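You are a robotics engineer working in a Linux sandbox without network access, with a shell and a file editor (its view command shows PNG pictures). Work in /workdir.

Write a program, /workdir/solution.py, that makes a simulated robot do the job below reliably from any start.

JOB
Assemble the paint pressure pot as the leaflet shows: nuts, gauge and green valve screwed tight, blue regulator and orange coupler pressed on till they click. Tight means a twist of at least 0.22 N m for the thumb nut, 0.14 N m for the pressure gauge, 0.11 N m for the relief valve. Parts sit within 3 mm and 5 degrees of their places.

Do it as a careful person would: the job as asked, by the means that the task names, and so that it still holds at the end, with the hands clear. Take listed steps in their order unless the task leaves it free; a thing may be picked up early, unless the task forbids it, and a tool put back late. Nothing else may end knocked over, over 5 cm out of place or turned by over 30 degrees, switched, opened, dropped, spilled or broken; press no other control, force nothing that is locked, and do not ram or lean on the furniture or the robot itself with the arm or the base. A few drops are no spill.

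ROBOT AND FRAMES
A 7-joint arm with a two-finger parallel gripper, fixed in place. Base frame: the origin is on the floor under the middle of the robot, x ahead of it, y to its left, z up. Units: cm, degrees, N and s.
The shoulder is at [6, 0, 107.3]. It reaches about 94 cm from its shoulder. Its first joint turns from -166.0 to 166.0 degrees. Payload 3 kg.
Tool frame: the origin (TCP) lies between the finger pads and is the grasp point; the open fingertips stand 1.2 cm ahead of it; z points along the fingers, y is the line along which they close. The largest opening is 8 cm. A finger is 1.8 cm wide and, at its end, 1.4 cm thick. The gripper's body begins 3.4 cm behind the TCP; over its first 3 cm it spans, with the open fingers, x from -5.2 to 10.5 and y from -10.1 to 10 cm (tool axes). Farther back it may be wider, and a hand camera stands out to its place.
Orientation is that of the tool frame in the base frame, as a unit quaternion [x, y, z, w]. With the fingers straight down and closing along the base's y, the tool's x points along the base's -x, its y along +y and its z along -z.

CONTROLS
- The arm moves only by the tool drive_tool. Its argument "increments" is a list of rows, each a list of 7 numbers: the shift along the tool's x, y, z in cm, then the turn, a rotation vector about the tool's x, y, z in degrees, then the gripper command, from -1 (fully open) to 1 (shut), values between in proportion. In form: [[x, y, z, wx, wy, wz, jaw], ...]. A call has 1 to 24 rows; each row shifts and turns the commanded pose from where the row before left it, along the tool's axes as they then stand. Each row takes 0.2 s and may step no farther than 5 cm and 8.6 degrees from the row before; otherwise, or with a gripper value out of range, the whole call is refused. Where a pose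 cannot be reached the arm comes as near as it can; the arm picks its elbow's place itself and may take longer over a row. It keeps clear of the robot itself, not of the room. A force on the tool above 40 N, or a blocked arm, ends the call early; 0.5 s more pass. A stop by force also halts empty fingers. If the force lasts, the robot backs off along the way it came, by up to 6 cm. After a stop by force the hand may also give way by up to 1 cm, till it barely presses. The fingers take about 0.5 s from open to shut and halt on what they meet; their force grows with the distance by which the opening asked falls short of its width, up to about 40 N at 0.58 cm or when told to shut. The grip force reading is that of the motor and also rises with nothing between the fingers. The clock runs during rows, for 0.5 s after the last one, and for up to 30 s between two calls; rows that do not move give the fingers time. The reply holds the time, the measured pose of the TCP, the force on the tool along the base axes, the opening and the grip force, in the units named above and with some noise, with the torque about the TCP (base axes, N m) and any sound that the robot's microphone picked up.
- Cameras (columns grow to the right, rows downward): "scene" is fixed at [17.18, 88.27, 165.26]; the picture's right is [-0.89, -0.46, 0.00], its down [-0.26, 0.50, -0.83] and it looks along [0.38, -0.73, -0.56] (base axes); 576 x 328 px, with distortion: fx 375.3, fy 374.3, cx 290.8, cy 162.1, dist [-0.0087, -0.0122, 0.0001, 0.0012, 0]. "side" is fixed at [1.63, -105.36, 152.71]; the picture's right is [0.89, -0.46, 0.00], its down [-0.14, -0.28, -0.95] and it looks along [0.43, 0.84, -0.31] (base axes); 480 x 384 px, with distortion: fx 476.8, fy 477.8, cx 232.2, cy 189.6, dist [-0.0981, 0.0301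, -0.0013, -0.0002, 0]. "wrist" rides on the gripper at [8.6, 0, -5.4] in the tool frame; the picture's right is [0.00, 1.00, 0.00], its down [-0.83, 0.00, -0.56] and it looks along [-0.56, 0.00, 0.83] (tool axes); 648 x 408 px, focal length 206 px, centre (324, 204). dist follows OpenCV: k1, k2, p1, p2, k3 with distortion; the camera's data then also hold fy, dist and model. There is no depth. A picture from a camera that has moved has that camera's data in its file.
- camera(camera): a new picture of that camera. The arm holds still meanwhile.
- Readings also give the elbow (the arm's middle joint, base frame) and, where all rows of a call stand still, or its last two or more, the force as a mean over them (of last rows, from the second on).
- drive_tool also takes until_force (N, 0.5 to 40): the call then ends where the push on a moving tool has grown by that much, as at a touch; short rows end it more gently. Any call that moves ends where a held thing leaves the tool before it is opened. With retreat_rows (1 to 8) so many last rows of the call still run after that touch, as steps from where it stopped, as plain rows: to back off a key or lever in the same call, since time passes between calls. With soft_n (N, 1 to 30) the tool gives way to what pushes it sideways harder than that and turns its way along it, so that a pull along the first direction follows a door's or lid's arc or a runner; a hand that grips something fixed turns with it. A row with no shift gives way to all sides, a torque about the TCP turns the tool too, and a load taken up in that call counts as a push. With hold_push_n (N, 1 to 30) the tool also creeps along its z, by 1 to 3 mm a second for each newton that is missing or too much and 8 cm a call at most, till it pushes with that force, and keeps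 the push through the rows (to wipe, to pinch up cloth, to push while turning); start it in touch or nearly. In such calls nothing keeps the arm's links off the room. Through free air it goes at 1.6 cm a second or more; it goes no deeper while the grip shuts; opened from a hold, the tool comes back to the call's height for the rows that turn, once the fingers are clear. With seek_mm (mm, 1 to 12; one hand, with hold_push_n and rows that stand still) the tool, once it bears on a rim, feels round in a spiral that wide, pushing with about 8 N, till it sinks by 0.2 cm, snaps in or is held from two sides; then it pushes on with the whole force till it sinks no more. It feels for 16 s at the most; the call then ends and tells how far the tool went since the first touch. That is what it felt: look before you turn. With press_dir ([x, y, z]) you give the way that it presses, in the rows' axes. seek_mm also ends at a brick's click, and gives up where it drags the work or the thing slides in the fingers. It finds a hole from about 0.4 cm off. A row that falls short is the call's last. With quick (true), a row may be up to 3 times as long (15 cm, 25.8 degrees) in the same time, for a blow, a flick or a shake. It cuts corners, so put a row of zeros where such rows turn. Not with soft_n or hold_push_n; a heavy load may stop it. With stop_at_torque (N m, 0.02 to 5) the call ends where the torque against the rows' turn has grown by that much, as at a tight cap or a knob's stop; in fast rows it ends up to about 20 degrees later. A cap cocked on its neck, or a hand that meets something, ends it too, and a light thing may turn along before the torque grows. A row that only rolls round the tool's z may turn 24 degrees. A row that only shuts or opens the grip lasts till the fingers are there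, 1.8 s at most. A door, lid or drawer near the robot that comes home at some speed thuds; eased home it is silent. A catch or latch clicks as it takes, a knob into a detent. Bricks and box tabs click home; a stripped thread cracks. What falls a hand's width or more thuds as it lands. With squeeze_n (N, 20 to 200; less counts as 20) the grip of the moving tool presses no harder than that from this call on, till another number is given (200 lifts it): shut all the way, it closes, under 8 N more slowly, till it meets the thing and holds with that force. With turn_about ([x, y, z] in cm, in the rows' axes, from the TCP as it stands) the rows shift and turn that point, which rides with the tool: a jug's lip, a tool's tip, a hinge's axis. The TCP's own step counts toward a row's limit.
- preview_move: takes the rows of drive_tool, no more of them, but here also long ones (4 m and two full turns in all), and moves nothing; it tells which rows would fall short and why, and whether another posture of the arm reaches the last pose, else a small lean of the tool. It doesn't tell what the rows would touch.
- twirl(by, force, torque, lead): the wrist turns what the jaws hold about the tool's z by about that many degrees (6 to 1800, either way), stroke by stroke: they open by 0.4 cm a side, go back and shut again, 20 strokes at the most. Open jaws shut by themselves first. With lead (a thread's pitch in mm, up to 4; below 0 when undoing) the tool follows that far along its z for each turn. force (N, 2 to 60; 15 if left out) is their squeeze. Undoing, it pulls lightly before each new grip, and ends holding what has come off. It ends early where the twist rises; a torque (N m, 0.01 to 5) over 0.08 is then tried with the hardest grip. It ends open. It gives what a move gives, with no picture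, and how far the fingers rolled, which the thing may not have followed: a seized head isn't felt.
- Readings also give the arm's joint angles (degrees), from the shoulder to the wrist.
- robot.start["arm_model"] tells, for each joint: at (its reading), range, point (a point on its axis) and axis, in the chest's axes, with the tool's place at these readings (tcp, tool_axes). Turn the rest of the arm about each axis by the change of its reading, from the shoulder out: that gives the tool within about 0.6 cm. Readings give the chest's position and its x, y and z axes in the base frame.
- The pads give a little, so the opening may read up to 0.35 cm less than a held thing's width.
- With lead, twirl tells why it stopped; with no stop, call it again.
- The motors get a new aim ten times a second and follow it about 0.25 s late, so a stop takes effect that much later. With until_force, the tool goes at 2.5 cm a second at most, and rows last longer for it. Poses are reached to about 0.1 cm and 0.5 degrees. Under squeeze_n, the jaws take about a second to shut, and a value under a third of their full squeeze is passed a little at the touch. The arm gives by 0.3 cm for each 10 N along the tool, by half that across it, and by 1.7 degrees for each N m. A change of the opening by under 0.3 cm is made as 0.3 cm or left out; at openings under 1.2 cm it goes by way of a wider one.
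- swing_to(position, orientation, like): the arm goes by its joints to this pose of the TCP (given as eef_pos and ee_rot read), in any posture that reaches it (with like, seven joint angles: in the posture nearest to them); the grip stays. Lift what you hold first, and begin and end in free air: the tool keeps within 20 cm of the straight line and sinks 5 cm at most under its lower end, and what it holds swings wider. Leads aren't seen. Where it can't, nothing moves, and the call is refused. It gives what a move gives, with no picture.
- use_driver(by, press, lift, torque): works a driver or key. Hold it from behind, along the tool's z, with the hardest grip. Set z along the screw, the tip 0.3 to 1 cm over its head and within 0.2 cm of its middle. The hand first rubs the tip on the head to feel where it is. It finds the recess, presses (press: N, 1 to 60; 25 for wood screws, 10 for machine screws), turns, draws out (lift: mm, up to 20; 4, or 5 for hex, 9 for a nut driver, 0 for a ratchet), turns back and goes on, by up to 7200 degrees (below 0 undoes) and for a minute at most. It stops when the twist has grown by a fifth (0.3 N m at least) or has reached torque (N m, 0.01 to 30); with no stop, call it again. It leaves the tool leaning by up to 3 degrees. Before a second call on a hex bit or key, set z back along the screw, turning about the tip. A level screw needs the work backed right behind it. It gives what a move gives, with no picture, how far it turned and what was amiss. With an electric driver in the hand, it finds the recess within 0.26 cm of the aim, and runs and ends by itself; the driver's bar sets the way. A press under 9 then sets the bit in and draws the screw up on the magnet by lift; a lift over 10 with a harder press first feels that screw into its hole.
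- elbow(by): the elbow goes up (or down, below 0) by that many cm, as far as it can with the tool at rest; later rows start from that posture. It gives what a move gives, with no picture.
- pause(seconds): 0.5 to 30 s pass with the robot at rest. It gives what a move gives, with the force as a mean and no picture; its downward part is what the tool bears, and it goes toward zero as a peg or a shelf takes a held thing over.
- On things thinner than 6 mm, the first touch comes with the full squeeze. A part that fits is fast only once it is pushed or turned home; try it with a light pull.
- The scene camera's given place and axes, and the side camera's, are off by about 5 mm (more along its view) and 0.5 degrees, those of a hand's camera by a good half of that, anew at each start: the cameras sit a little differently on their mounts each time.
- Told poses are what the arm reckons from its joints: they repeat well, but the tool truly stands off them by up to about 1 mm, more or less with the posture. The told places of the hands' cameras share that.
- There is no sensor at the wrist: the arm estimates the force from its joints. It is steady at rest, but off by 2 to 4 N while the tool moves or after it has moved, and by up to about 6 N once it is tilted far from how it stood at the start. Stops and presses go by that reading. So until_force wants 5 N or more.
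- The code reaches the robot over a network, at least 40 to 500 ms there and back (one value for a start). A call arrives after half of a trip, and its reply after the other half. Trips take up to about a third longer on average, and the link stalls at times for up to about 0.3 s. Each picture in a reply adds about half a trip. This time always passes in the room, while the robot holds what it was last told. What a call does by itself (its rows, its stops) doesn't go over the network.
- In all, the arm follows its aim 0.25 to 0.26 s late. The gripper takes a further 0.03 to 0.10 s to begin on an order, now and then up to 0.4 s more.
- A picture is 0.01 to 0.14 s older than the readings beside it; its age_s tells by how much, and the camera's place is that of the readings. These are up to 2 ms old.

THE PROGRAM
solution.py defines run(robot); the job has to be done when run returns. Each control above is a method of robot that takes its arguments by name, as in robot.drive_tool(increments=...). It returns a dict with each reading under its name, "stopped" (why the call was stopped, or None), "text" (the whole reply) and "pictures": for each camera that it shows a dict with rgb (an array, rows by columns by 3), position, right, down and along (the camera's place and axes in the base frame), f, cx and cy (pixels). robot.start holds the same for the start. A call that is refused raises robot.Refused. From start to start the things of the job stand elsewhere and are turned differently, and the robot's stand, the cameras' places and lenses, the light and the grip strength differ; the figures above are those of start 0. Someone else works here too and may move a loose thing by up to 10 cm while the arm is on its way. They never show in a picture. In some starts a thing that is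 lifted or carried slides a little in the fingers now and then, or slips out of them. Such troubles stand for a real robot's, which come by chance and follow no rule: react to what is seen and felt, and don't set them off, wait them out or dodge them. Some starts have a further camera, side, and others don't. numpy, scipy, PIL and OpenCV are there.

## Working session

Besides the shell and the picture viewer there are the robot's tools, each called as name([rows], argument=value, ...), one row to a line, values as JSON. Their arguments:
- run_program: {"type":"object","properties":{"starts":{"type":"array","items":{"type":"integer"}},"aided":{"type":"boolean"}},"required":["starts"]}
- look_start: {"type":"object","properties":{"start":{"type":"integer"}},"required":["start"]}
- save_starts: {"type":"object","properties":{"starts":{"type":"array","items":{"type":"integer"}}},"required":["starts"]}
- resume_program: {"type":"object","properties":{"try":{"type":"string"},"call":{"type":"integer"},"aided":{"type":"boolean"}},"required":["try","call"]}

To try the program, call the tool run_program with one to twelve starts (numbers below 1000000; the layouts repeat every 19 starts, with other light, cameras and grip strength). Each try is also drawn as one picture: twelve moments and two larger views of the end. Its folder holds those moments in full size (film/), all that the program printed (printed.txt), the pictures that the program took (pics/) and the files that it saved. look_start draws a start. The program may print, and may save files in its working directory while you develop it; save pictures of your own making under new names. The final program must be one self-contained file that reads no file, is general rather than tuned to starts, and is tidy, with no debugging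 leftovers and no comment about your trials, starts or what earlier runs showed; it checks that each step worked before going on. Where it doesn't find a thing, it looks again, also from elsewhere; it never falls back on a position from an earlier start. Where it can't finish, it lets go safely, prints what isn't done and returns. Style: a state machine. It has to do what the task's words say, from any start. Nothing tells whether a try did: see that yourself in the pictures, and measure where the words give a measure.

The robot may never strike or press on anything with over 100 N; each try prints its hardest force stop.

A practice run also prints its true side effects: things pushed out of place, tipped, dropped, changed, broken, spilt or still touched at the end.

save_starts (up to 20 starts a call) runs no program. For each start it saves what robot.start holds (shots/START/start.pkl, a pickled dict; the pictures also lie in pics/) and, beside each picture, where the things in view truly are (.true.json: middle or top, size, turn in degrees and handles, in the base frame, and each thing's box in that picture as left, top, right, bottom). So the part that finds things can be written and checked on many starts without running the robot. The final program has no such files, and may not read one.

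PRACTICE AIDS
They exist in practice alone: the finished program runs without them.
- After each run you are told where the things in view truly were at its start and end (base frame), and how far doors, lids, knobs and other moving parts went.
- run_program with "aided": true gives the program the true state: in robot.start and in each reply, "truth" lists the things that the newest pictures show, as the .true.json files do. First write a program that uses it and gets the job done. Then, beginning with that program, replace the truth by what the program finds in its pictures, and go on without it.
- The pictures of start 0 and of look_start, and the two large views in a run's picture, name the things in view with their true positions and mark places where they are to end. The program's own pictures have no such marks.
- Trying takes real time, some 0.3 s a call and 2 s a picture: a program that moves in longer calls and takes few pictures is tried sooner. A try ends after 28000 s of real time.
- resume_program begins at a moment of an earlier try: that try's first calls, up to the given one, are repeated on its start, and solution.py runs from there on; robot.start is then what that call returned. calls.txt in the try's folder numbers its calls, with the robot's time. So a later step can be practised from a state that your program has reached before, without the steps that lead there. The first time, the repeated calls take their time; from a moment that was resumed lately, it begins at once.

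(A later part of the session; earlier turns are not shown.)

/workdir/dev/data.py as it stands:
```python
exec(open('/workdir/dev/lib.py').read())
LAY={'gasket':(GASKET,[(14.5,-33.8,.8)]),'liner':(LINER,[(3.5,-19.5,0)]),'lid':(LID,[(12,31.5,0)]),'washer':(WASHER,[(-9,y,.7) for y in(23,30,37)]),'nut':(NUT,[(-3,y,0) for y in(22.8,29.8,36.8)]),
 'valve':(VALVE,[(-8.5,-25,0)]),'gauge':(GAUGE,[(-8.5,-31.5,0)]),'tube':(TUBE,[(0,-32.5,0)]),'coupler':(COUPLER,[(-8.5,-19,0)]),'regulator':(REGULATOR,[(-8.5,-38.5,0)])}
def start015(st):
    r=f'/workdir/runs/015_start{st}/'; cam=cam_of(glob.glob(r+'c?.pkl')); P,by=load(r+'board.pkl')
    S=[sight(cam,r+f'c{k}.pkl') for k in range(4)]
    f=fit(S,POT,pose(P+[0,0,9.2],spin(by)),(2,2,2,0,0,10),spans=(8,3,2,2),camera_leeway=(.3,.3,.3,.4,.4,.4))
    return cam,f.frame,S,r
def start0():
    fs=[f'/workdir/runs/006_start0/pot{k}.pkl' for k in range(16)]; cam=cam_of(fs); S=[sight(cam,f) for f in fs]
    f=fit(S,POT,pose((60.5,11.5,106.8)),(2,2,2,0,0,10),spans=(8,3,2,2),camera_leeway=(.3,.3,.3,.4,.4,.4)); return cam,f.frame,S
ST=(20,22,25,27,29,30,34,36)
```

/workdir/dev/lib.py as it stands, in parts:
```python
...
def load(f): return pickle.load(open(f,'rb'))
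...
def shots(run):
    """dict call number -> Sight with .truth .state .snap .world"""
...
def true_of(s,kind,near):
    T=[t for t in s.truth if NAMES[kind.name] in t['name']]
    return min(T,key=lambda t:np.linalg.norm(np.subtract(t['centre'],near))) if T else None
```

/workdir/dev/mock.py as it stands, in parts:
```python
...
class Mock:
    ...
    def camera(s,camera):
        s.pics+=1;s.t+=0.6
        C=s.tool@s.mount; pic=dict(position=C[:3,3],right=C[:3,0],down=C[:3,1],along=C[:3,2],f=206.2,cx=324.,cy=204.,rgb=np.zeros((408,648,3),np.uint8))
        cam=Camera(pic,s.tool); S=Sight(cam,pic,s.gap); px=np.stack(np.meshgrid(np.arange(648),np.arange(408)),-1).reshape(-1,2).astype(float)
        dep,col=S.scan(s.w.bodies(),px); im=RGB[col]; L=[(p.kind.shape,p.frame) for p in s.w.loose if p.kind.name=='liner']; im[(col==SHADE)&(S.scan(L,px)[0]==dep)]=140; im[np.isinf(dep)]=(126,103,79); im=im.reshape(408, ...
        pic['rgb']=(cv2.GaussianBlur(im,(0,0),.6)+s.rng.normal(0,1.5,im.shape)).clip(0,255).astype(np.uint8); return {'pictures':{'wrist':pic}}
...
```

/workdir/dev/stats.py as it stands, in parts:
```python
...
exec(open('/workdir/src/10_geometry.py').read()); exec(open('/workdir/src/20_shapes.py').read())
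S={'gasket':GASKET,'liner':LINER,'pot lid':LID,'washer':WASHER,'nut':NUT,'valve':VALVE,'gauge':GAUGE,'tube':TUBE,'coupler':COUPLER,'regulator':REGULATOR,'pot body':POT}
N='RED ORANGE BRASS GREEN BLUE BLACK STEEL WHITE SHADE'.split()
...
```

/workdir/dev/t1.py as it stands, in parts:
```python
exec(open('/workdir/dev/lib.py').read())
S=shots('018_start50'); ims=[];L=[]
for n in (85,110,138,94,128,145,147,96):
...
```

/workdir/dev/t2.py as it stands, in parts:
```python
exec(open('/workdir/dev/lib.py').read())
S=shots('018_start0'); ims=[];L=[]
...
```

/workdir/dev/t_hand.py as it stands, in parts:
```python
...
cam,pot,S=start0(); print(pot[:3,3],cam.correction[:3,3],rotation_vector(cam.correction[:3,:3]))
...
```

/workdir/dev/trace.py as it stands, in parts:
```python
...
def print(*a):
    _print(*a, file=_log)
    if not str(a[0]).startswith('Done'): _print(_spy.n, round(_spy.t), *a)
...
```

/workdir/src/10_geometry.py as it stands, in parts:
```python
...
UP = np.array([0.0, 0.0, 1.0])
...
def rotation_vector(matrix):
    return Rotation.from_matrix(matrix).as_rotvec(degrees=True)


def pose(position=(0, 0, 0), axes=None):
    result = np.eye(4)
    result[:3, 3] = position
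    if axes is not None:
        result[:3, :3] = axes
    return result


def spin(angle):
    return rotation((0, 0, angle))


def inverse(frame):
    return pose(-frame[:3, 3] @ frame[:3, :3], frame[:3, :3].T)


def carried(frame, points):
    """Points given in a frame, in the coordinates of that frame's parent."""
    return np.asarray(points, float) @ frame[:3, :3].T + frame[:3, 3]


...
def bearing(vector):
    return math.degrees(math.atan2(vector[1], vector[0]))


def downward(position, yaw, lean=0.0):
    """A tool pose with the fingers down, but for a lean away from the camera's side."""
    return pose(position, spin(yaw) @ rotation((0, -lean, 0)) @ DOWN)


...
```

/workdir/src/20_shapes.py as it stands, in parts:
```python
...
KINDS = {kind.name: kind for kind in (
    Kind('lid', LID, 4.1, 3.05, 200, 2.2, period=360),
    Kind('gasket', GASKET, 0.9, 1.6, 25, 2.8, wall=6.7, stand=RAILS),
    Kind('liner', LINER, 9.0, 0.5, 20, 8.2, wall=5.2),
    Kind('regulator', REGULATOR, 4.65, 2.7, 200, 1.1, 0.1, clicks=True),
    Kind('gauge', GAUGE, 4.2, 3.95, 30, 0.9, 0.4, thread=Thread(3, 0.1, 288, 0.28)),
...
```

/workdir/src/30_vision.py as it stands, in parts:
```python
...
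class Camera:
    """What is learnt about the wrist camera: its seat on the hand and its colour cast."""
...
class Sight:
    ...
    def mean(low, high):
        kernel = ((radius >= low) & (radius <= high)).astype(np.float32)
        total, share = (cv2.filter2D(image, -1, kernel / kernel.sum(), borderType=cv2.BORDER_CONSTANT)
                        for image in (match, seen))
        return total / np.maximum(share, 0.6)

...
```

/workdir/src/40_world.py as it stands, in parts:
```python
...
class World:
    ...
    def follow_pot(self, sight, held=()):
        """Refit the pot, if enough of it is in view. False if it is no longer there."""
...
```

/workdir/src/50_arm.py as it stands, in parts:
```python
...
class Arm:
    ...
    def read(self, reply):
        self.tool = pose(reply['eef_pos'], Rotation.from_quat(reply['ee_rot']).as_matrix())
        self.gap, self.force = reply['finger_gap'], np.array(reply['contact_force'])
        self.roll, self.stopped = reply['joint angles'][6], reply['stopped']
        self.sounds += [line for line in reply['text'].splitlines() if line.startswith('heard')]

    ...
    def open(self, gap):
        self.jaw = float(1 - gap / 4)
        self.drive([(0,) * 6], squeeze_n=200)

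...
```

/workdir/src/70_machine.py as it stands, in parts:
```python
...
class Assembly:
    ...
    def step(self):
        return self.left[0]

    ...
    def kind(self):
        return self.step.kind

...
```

View /workdir/v/a.png

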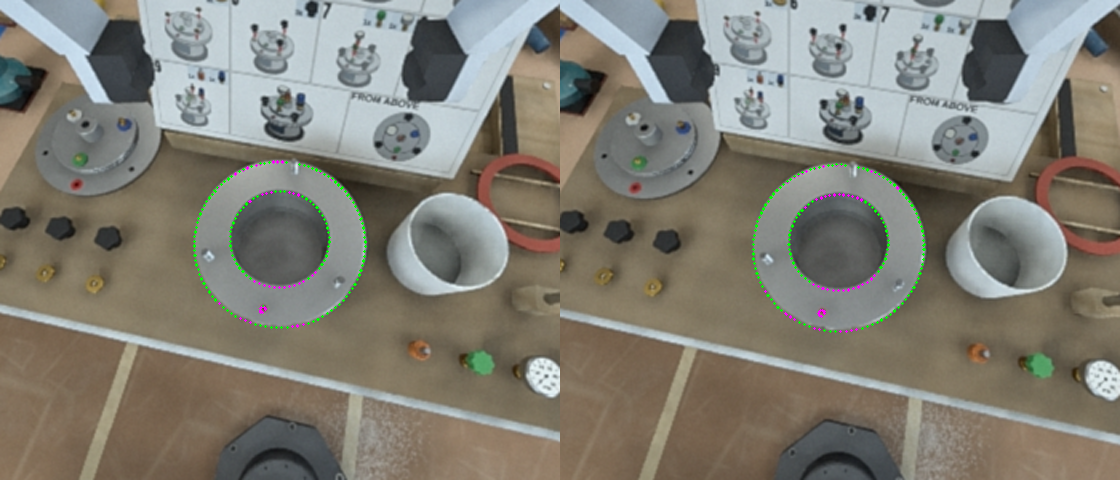

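```bash
cd /workdir; cat dev/t_hand.py | head -40; cat > dev/t3.py <<'E'
exec(open('/workdir/dev/lib.py').read())
for run in ('018_start50','018_start53','018_start60'):
    S=shots(run); print(run, 'corr',S[max(S)].camera.correction[:3,3], rotation_vector(S[max(S)].camera.correction[:3,:3]))
    for n,s in S.items():
        if s.state=='carry' and s.snap['done']>=3 and s.step.kind.name in('washer','nut'):
            k=s.step.kind; w=s.world; fr=s.tool@s.snap['held']; A=spin(bearing(s.tool[:3,1])-90)
            t=true_of(s,k,fr[:3,3]); tl=true_of(s,KINDS['lid'],fr[:3,3]); tp=[x for x in s.truth if 'pot body' in x['name']]
            before=w.pot.copy(); w.follow_pot(s,[(k.shape,fr)])
            e=lambda a,b:(np.subtract(a,b)@A).round(2)
            print(n,k.name,'J',round(bearing(s.tool[:3,1])-90-bearing(w.pot[:3,0])),'prior-T',e(carried(fr,k.shape.middle),t['centre']),'lid-T',e(w.pot[:3,3]+2.9*UP,tl['centre']),'before',e(before[:3,3]+2.9*UP,tl['centre']),'yaw',round(bearing(w.pot[:3,0])-90-tl['yaw'],1),'lid-pot',tp and e(tl['centre'],tp[0]['centre'])[:2])
E
python3 dev/t3.py
```

```text
exec(open('/workdir/dev/data.py').read())
cam,pot,S=start0(); print(pot[:3,3],cam.correction[:3,3],rotation_vector(cam.correction[:3,:3]))
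R='/workdir/runs/'
T=[('008_start0/g2',GASKET,'gasket',.3),('008_start0/g4',GASKET,'gasket',.3),('008_start0/l2',LINER,'liner',4.7),('008_start0/l3',LINER,'liner',4.7),('009_start0/d2',LID,'pot lid',2.3),('009_start0/d3',LID,'pot lid',2.3),
('010_start0/w0b',WASHER,'washer',.2),('010_start0/w0c',WASHER,'washer',.2),('010_start0/w1c',WASHER,'washer',.2),('011_start0/n0b',NUT,'nut',1.35),('011_start0/n0c',NUT,'nut',1.35),('014_start0/valveb',VALVE,'valve',2),('014_start0/gaugeb',GAUGE,'gauge',2.2),
('016_start0/tubec',TUBE,'tube',7.2),('016_start0/tubed',TUBE,'tube',7.2),('016_start0/couplerb',COUPLER,'coupler',1.8),('016_start0/regulatorb',REGULATOR,'regul',2.65)]
ims=[];lab=[]
for f,sh,name,h in T:
    s=sight(cam,R+f+'.pkl'); t=min((t for t in s.truth if name in t['name']),key=lambda t:np.linalg.norm(np.array(t['centre'])-s.tool[:3,3]))
    fr=pose(np.array(t['centre'])+[.06,-.085,-h-.04],spin(t['yaw']+90-(18 if sh is NUT else 0))); big=sh.extent>4
    if sh is NUT: fr=shifted(fr,fr[:3,0]*0+spin(t['yaw']+90)@[0,.15,0])
    about=pose(s.tool[:3,3],spin(bearing(-s.tool[:3,0]))); out=''
    for d in ((0,0,0),(0.05,0,.45)):
        G=[fit([s],sh,shifted(fr,np.array(d)+(0,0,z)),(.3,.2,.3,3,3,4) if big else (.06,.06,.3,.7,1.5,8),spans=(10,5,3,2) if big else (5,3,2),about=about) for z in (0,-.3,-.6,.3)]
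        g=max(G,key=lambda g:g.support)
        out+=f' | {(g.frame[:3,3]-fr[:3,3]).round(2)} {rotation_vector(g.frame[:3,:3]@fr[:3,:3].T).round(1)} {g.support:.2f}'
    print(f,g.count,out); ims.append(overlay(s,[(sh,g.frame,())],size=315)); lab.append(f[11:])
grid(ims,6,'a.png',lab)
018_start50 corr [ 0.111 -0.151 -0.154] [-0.221  0.138 -0.234]
85 washer J 0 prior-T [0.08 0.01 0.02] lid-T [-0.03 -0.03 -0.01] before [-0.02 -0.07 -0.03] yaw -0.1 lid-pot [0.07 0.07]
110 washer J -180 prior-T [-0.1   0.09  0.01] lid-T [0.05 0.08 0.  ] before [-0.02  0.06  0.02] yaw 0.1 lid-pot [-0.07 -0.07]
121 washer J -210 prior-T [ 0.06  0.03 -0.23] lid-T [ 0.01  0.06 -0.02] before [0.  0.1 0. ] yaw -0.0 lid-pot [-0.03 -0.1 ]
138 washer J -224 prior-T [-0.14  0.02 -0.05] lid-T [ 0.01  0.02 -0.01] before [-0.02  0.06 -0.02] yaw -0.3 lid-pot [-0.  -0.1]
174 washer J -255 prior-T [-0.26  0.09  0.11] lid-T [-0.05  0.02  0.01] before [0.   0.02 0.01] yaw -0.4 lid-pot [ 0.05 -0.09]
018_start53 corr [-0.016 -0.003 -0.346] [ 0.028  0.258 -0.168]
81 washer J -180 prior-T [-0.31  0.04 -0.17] lid-T [-0.01  0.11 -0.17] before [-0.06  0.1  -0.22] yaw 0.1 lid-pot [-0.07 -0.07]
108 washer J -180 prior-T [-0.27  0.08 -0.08] lid-T [-0.1   0.04 -0.15] before [-0.14  0.04 -0.16] yaw 0.5 lid-pot [0. 0.]
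132 washer J -196 prior-T [-0.15  0.07 -0.13] lid-T [-0.09 -0.   -0.18] before [-0.11  0.   -0.15] yaw 0.7 lid-pot [0. 0.]
161 washer J 16 prior-T [-0.21 -0.09 -0.1 ] lid-T [-0.03 -0.11 -0.17] before [-0.   -0.09 -0.18] yaw 0.2 lid-pot [0.09 0.05]
018_start60 corr [ 0.061 -0.066 -0.83 ] [-0.041  0.226 -0.267]
84 washer J -180 prior-T [-0.12  0.19 -0.07] lid-T [ 0.01  0.06 -0.09] before [-0.03  0.09 -0.13] yaw -0.3 lid-pot [-0.07  0.07]
105 washer J -44 prior-T [-0.12  0.03 -0.12] lid-T [ 0.07 -0.09 -0.09] before [ 0.08 -0.04 -0.11] yaw -0.7 lid-pot [ 0.1 -0. ]
123 washer J 44 prior-T [-0.16 -0.04 -0.06] lid-T [-0.07 -0.1  -0.07] before [-0.1  -0.05 -0.08] yaw 0.3 lid-pot [ 0.  -0.1]
140 nut J -217 prior-T [-0.03  0.41 -0.15] lid-T [-0.06  0.05 -0.08] before [-0.1   0.1  -0.08] yaw 0.3 lid-pot [-0.1   0.02]
201 nut J -216 prior-T [-0.07  0.43 -0.16] lid-T [-0.    0.14 -0.11] before [-0.04  0.1  -0.11] yaw -0.3 lid-pot [-0.1   0.02]
262 nut J -225 prior-T [-0.05 -0.01 -0.09] lid-T [-0.04  0.05 -0.18] before [-0.03  0.08 -0.19] yaw 0.1 lid-pot [-0.1  0. ]
```

```bash
cd /workdir; cat > dev/t4.py <<'E'
exec(open('/workdir/dev/lib.py').read())
import re
for run in ('018_start53','018_start60'):
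    S=shots(run); P={int(m.group(1)):np.array(eval(m.group(2))) for m in re.finditer(r'#(\d+) t.*?-> (\[.*?\])',open(f'/workdir/runs/{run}/log.txt').read())}
    D=np.array([(s.tool[:3,3]-P[n-1])@s.tool[:3,:3] for n,s in S.items()]); print(run,D.mean(0),D.std(0),np.abs(D).max(0))
    for n,s in S.items():
        if s.state=='carry' and s.step.kind.name in('washer','nut'):
            k=s.step.kind; t=true_of(s,k,s.tool[:3,3]); g=[q for m,q in S.items() if m<n][-1]; t0=true_of(g,k,g.tool[:3,3])
            print(n,k.name,'tool-reply',((s.tool[:3,3]-P[n-1])@s.tool[:3,:3]).round(2),'held',s.snap['held'][:3,3].round(2),'true in tool',carried(inverse(s.tool),t['centre']).round(2),'tool tilt',rotation_vector(s.tool[:3,:3].T@downward((0,0,0),bearing(s.tool[:3,1])-90)[:3,:3]).round(1),'pick true-tool',((t0['centre']-P[g.n+3])@g.tool[:3,:3]).round(2))
E
python3 dev/t4.py
```

```text
018_start53 [ 0.121 -0.032 -0.025] [0.061 0.053 0.025] [0.203 0.129 0.07 ]
81 washer tool-reply [ 0.13  0.05 -0.03] held [-0.01  0.    0.83] true in tool [-0.32 -0.03  0.44] tool tilt [ 0.1 -0.   0. ] pick true-tool [-0.13 -0.08  0.48]
108 washer tool-reply [ 0.17  0.03 -0.02] held [0.06 0.   0.88] true in tool [-0.2  -0.08  0.58] tool tilt [ 0.  -0.4  0. ] pick true-tool [-0.06  0.04  0.53]
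132 washer tool-reply [0.13 0.01 0.  ] held [-0.04  0.    0.92] true in tool [-0.19 -0.07  0.57] tool tilt [-0.2 -0.2 -0. ] pick true-tool [-0.17 -0.16  0.57]
161 washer tool-reply [ 0.05 -0.06 -0.05] held [ 0.03 -0.    1.37] true in tool [-0.18  0.09  1.04] tool tilt [-0.7 -0.  -0. ] pick true-tool [-0.06  0.08  1.02]
018_start60 [0.121 0.023 0.02 ] [0.04  0.062 0.022] [0.19  0.147 0.088]
84 washer tool-reply [0.08 0.11 0.02] held [-0.02  0.    0.88] true in tool [-0.13 -0.19  0.58] tool tilt [ 0.2 -0.4  0. ] pick true-tool [-0.06 -0.05  0.58]
105 washer tool-reply [0.03 0.02 0.03] held [0.03 0.   1.3 ] true in tool [-0.1  -0.03  0.95] tool tilt [ 0.2 -0.1  0. ] pick true-tool [0.01 0.17 1.  ]
123 washer tool-reply [ 0.14 -0.01 -0.02] held [0.03 0.   0.95] true in tool [-0.13  0.04  0.67] tool tilt [ 0.2  0.2 -0. ] pick true-tool [-0.01  0.06  0.65]
140 nut tool-reply [0.12 0.12 0.02] held [-0.02  0.    2.65] true in tool [-0.05 -0.41  1.14] tool tilt [ 0.   0.2 -0. ] pick true-tool [-0.01 -0.    1.25]
201 nut tool-reply [0.11 0.13 0.07] held [-0.   0.   2.7] true in tool [-0.07 -0.43  1.19] tool tilt [ 0.   0.1 -0. ] pick true-tool [ 0.01 -0.04  1.3 ]
262 nut tool-reply [ 0.12  0.12 -0.01] held [0.23 0.   2.67] true in tool [0.08 0.01 1.24] tool tilt [ 0.2  3.6 -0. ] pick true-tool [ 0.14 -0.03  1.27]
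```

```bash
cd /workdir; cat > dev/t5.py <<'E'
exec(open('/workdir/dev/lib.py').read())
for st in (38,42):
    F=sorted(glob.glob(f'/workdir/runs/017_start{st}/*.pkl'),key=os.path.getmtime); R=[]
    for f in F:
        d=load(f); T=pose(*d['pose'][:2]); M=Camera(d['pictures']['wrist'],T).mount
        R.append((os.path.basename(f),M[:3,3],M[:3,:3],bearing(-T[:3,0]),T[:3,3],d['pictures']['wrist'].get('age_s')))
    P=np.array([r[1] for r in R]); print(st,np.median(P,0),P.std(0))
    for r in R[:14]: print('  ',r[0],(r[1]-np.median(P,0)).round(2),rotation_vector(r[2]@R[0][2].T).round(2),round(r[3]),r[4],r[5])
for st in (0,1,2,3):
    d=load(f'/workdir/shots/{st}/start.pkl'); T=pose(d['eef_pos'],Rotation.from_quat(d['ee_rot']).as_matrix()); M=Camera(d['pictures']['wrist'],T).mount; print(M[:3,3],M[:3,2],d['ee_rot'])
E
python3 dev/t5.py
```

```text
38 [ 8.559  0.073 -5.404] [0.019 0.02  0.022]
   0gasket_a.pkl [-0.03 -0.02 -0.  ] [0. 0. 0.] 0 [ 75.01 -28.97 103.74] 0.032
   0gasket_b.pkl [0.02 0.03 0.01] [ 0.01 -0.02  0.09] 0 [ 75.15 -29.11  99.65] 0.017
   0gasket_look.pkl [ 0.01  0.01 -0.  ] [-0.09 -0.06 -0.  ] 0 [ 58.56   4.76 118.99] 0.023
   0gasket_look2.pkl [ 0.02 -0.02 -0.01] [-0.02 -0.03 -0.01] 0 [ 75.13 -28.99 103.59] 0.032
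   1liner_a.pkl [-0.01  0.   -0.01] [-0.04 -0.03  0.07] 0 [ 64.03 -13.41 111.19] 0.027
   1liner_b.pkl [-0.01  0.03 -0.01] [-0.02 -0.01  0.11] 0 [ 64.08 -13.47 107.15] 0.025
   1liner_look.pkl [-0.01 -0.01 -0.  ] [-0.14 -0.03 -0.04] 0 [ 58.49   6.18 123.14] 0.042
   1liner_look2.pkl [-0.01  0.    0.01] [-0.1  -0.05  0.07] 0 [ 64.08 -13.46 111.18] 0.041
   2lid_a.pkl [ 0.01 -0.03 -0.  ] [-0.04 -0.05  0.09] 25 [ 72.57  42.97 105.65] 0.014
   2lid_b.pkl [-0.04 -0.07 -0.01] [-0.11  0.1   0.05] 25 [ 72.64  42.89 101.64] 0.018
   2lid_look.pkl [-0.04 -0.02 -0.02] [0.07 0.03 0.08] 25 [ 58.54  11.54 118.89] 0.034
   2lid_look2.pkl [-0.02 -0.01  0.06] [0.02 0.13 0.07] 25 [ 72.68  42.86 105.6 ] 0.028
   3washer_a.pkl [-0.   -0.01  0.02] [ 0.   -0.06 -0.02] 0 [ 51.58  34.5  103.38] 0.031
   3washer_b.pkl [ 0.01 -0.02  0.01] [-0.09 -0.05 -0.03] 0 [51.65 34.38 99.23] 0.045
42 [ 8.522  0.039 -5.397] [0.017 0.021 0.044]
   0gasket_a.pkl [0.01 0.   0.05] [0. 0. 0.] 45 [ 70.    29.09 103.6 ] 0.043
   0gasket_b.pkl [-0.   -0.02 -0.01] [ 0.05  0.07 -0.01] 45 [70.07 28.94 99.51] 0.043
   0gasket_look.pkl [-0.   -0.   -0.04] [-0.1   0.04  0.03] 45 [ 34.39  41.23 118.94] 0.019
   0gasket_look2.pkl [-0.01  0.01 -0.02] [-0.01  0.14 -0.02] 45 [ 70.12  28.93 103.57] 0.026
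   1liner_a.pkl [0.02 0.03 0.04] [ 0.09  0.07 -0.03] 45 [ 51.28  32.33 111.2 ] 0.017
   1liner_b.pkl [-0.01  0.02 -0.02] [ 0.03  0.11 -0.07] 45 [ 51.23  32.22 107.23] 0.02
   1liner_look.pkl [0.02 0.03 0.01] [-0.05  0.    0.02] 45 [ 33.53  42.21 123.23] 0.013
   1liner_look2.pkl [ 0.02  0.01 -0.01] [ 0.07 -0.   -0.03] 45 [ 51.23  32.26 111.16] 0.024
   2lid_a.pkl [ 0.01 -0.02  0.19] [ 0.07  0.19 -0.04] 70 [ 17.41  78.09 105.88] 0.029
   2lid_b.pkl [ 0.   -0.04  0.03] [0.05 0.02 0.04] 70 [ 17.28  77.99 101.59] 0.033
   2lid_look.pkl [-0.01 -0.05  0.03] [ 0.06 -0.03 -0.03] 70 [ 29.56  46.07 119.01] 0.04
   2lid_look2.pkl [-0.05 -0.02  0.03] [0.02 0.02 0.02] 70 [ 17.31  78.09 105.58] 0.044
   3washer_a.pkl [-0.01  0.02  0.15] [ 0.07 -0.01 -0.  ] 45 [  8.47  57.4  103.42] 0.041
   3washer_b.pkl [-0.01 -0.01 -0.01] [ 0.03 -0.01 -0.01] 45 [ 8.5  57.31 99.31] 0.013
[ 8.57 -0.1  -5.39] [-0.563  0.001  0.827] [0.0, 1.0, 0.0, 0.0]
[ 8.681 -0.043 -5.423] [-0.564 -0.001  0.826] [-0.001, 1.0, 0.0, -0.001]
[ 8.671  0.107 -5.373] [-0.564 -0.     0.826] [-0.001, 1.0, 0.0, -0.001]
[ 8.629 -0.11  -5.397] [-0.562  0.001  0.827] [0.0, 1.0, 0.0, 0.001]
```

```bash
cd /workdir; cat > dev/t5.py <<'E'
exec(open('/workdir/dev/lib.py').read())
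import re
for st in (38,42,39,40):
    d=load(sorted(glob.glob(f'/workdir/runs/017_start{st}/*.pkl'),key=os.path.getmtime)[0]); print(st,Camera(d['pictures']['wrist'],pose(*d['pose'][:2])).mount[:3,3])
    j=json.load(open(f'/workdir/runs/017_start{st}/pics/000_wrist.json')); s0=load(f'/workdir/shots/{st%19}/start.pkl'); print('   start',j['position'],s0['eef_pos'],s0['pictures']['wrist']['position'])
for run in ('018_start53',):
    S=shots(run); P={int(m.group(1)):np.array(eval(m.group(2))) for m in re.finditer(r'#(\d+) t.*?-> (\[.*?\])',open(f'/workdir/runs/{run}/log.txt').read())}
    print(S[2].camera.mount)
    for n,s in list(S.items())[:24]: print(n,s.state,((s.tool[:3,3]-P[n-1])@s.tool[:3,:3]).round(2),(s.tool[:3,3]-P[n-1]).round(2),round(bearing(-s.tool[:3,0])))
E
python3 dev/t5.py
```

```text
38 [ 8.529  0.049 -5.407]
   start [36.4, 18.27, 136.73] [37.47, -12.11, 135.5] [ 28.9  -12.21 140.89]
42 [ 8.528  0.041 -5.35 ]
   start [40.17, 26.63, 137.28] [23.63, 32.77, 133.23] [ 15.05  32.72 138.62]
39 [ 8.69   0.041 -5.4  ]
   start [26.51, -23.04, 134.85] [46.4, 12.27, 134.73] [ 37.73  12.21 140.17]
40 [ 8.702 -0.048 -5.385]
   start [26.08, -33.87, 135.59] [52.99, -9.57, 130.69] [ 44.33  -9.48 136.08]
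[[ 0.    -0.827 -0.562  8.53 ]
 [ 1.    -0.     0.001  0.013]
 [-0.001 -0.562  0.827 -5.38 ]
 [ 0.     0.     0.     1.   ]]
2 find_pot [ 0.03 -0.07 -0.07] [ 0.05 -0.06  0.07] 50
4 calibrate [ 0.04 -0.07 -0.05] [ 0.04 -0.07  0.06] 50
6 calibrate [-0.01  0.06 -0.04] [0.03 0.05 0.04] -20
8 calibrate [ 0.03 -0.08 -0.01] [ 0.05 -0.07 -0.  ] 50
10 calibrate [ 0.17 -0.08 -0.03] [ 0.17 -0.08  0.03] 130
12 survey [ 0.08 -0.07 -0.01] [ 0.05 -0.1   0.01] 75
14 survey [ 0.02 -0.04 -0.02] [-0.   -0.04  0.02] 24
17 approach [ 0.14 -0.03 -0.04] [ 0.14 -0.01  0.04] 165
19 grasp [ 0.15 -0.05 -0.04] [0.15 0.01 0.04] 165
25 carry [ 0.18 -0.11 -0.02] [0.21 0.   0.02] 150
35 verify [ 0.12 -0.11 -0.  ] [ 0.16  0.03 -0.  ] 151
37 approach [ 0.17 -0.06 -0.03] [0.17 0.06 0.03] 180
39 grasp [ 0.16 -0.05 -0.02] [0.16 0.05 0.02] 180
45 carry [ 0.13 -0.01 -0.05] [0.13 0.01 0.05] 180
53 verify [ 0.16 -0.05 -0.01] [0.16 0.05 0.01] -179
55 approach [ 0.16  0.04 -0.02] [0.13 0.08 0.06] -135
57 grasp [0.15 0.03 0.02] [0.13 0.09 0.02] -135
63 carry [0.15 0.02 0.01] [0.12 0.09 0.03] -135
71 verify [0.14 0.05 0.04] [ 0.14  0.07 -0.  ] -135
73 approach [ 0.19  0.03 -0.06] [0.16 0.11 0.06] -135
75 grasp [ 0.16  0.05 -0.03] [0.15 0.08 0.03] -135
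81 carry [ 0.13  0.05 -0.03] [0.13 0.06 0.03] -135
92 verify [0.16 0.04 0.01] [ 0.14  0.08 -0.01] -135
94 verify [ 0.07 -0.12 -0.03] [ 0.12 -0.07  0.03] 89
```

```bash
cd /workdir; cat > dev/t5.py <<'E'
exec(open('/workdir/dev/lib.py').read())
import re
for run in ('018_start0','018_start50','018_start53','018_start60'):
    S=shots(run); P={int(m.group(1)):np.array(eval(m.group(2))) for m in re.finditer(r'#(\d+) t.*?-> (\[.*?\])',open(f'/workdir/runs/{run}/log.txt').read())}
    def solve(L):
        A=np.vstack([np.hstack([np.eye(3),s.tool[:3,:3]]) for s in L]); b=np.concatenate([s.tool[:3,3]-P[s.n-1] for s in L])
        x=np.linalg.solve(A.T@A+np.diag([.01,.01,1,0,0,0]),A.T@b); return x,(b-A@x).reshape(-1,3)
    x,r=solve(list(S.values())); print(run,x,'res',r.std(0),np.abs(r).max(0))
    c=[s for s in S.values() if s.state in('calibrate','find_pot')]; print('    calib only',solve(c)[0])
E
python3 dev/t5.py; python3 - <<'E'
import pickle
d=pickle.load(open('/workdir/shots/1/start.pkl','rb')); print({k:v for k,v in d.items() if k not in('pictures','text','arm_model')}); print(d['arm_model']['tcp'],d['arm_model']['at'])
E
```

```text
018_start0 [ 0.058 -0.089 -0.01   0.062  0.102 -0.018] res [0.021 0.029 0.018] [0.043 0.051 0.045]
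    calib only [ 0.058 -0.089 -0.01   0.062  0.102 -0.018]
018_start50 [ 0.065 -0.036 -0.013  0.036  0.042 -0.012] res [0.018 0.016 0.019] [0.053 0.04  0.054]
    calib only [ 0.065 -0.031 -0.018  0.047  0.046 -0.018]
018_start53 [ 0.085  0.016 -0.001  0.087 -0.017 -0.029] res [0.019 0.016 0.022] [0.045 0.045 0.053]
    calib only [ 0.114  0.005  0.003  0.102  0.01  -0.035]
018_start60 [ 0.058 -0.061 -0.002  0.084  0.052  0.018] res [0.017 0.017 0.022] [0.037 0.048 0.067]
    calib only [ 0.05  -0.065 -0.002  0.073  0.05   0.007]
{'stopped': None, 't': 0.0, 'eef_pos': [46.4, 12.27, 134.73], 'ee_rot': [-0.001, 1.0, 0.0, -0.001], 'contact_force': [0.0, 0.0, 0.0], 'moment': [0.0, 0.0, 0.0], 'finger_gap': 8.0, 'grip_force': 0.1, 'joint angles': [11.5, -19.3, 4.1, 98.0, 1.4, 101.3, 15.5], 'elbow': [3.31, -0.0, 139.82], 'chest position': [-0.02, -0.01, 107.3], 'chest axes': [[1.0, 0.0, 0.0], [0.0, 1.0, 0.0], [0.0, 0.0, 1.0]]}
[46.39, 12.28, 27.43] [11.48, -19.29, 4.07, 97.97, 1.37, 101.33, 15.52]
```

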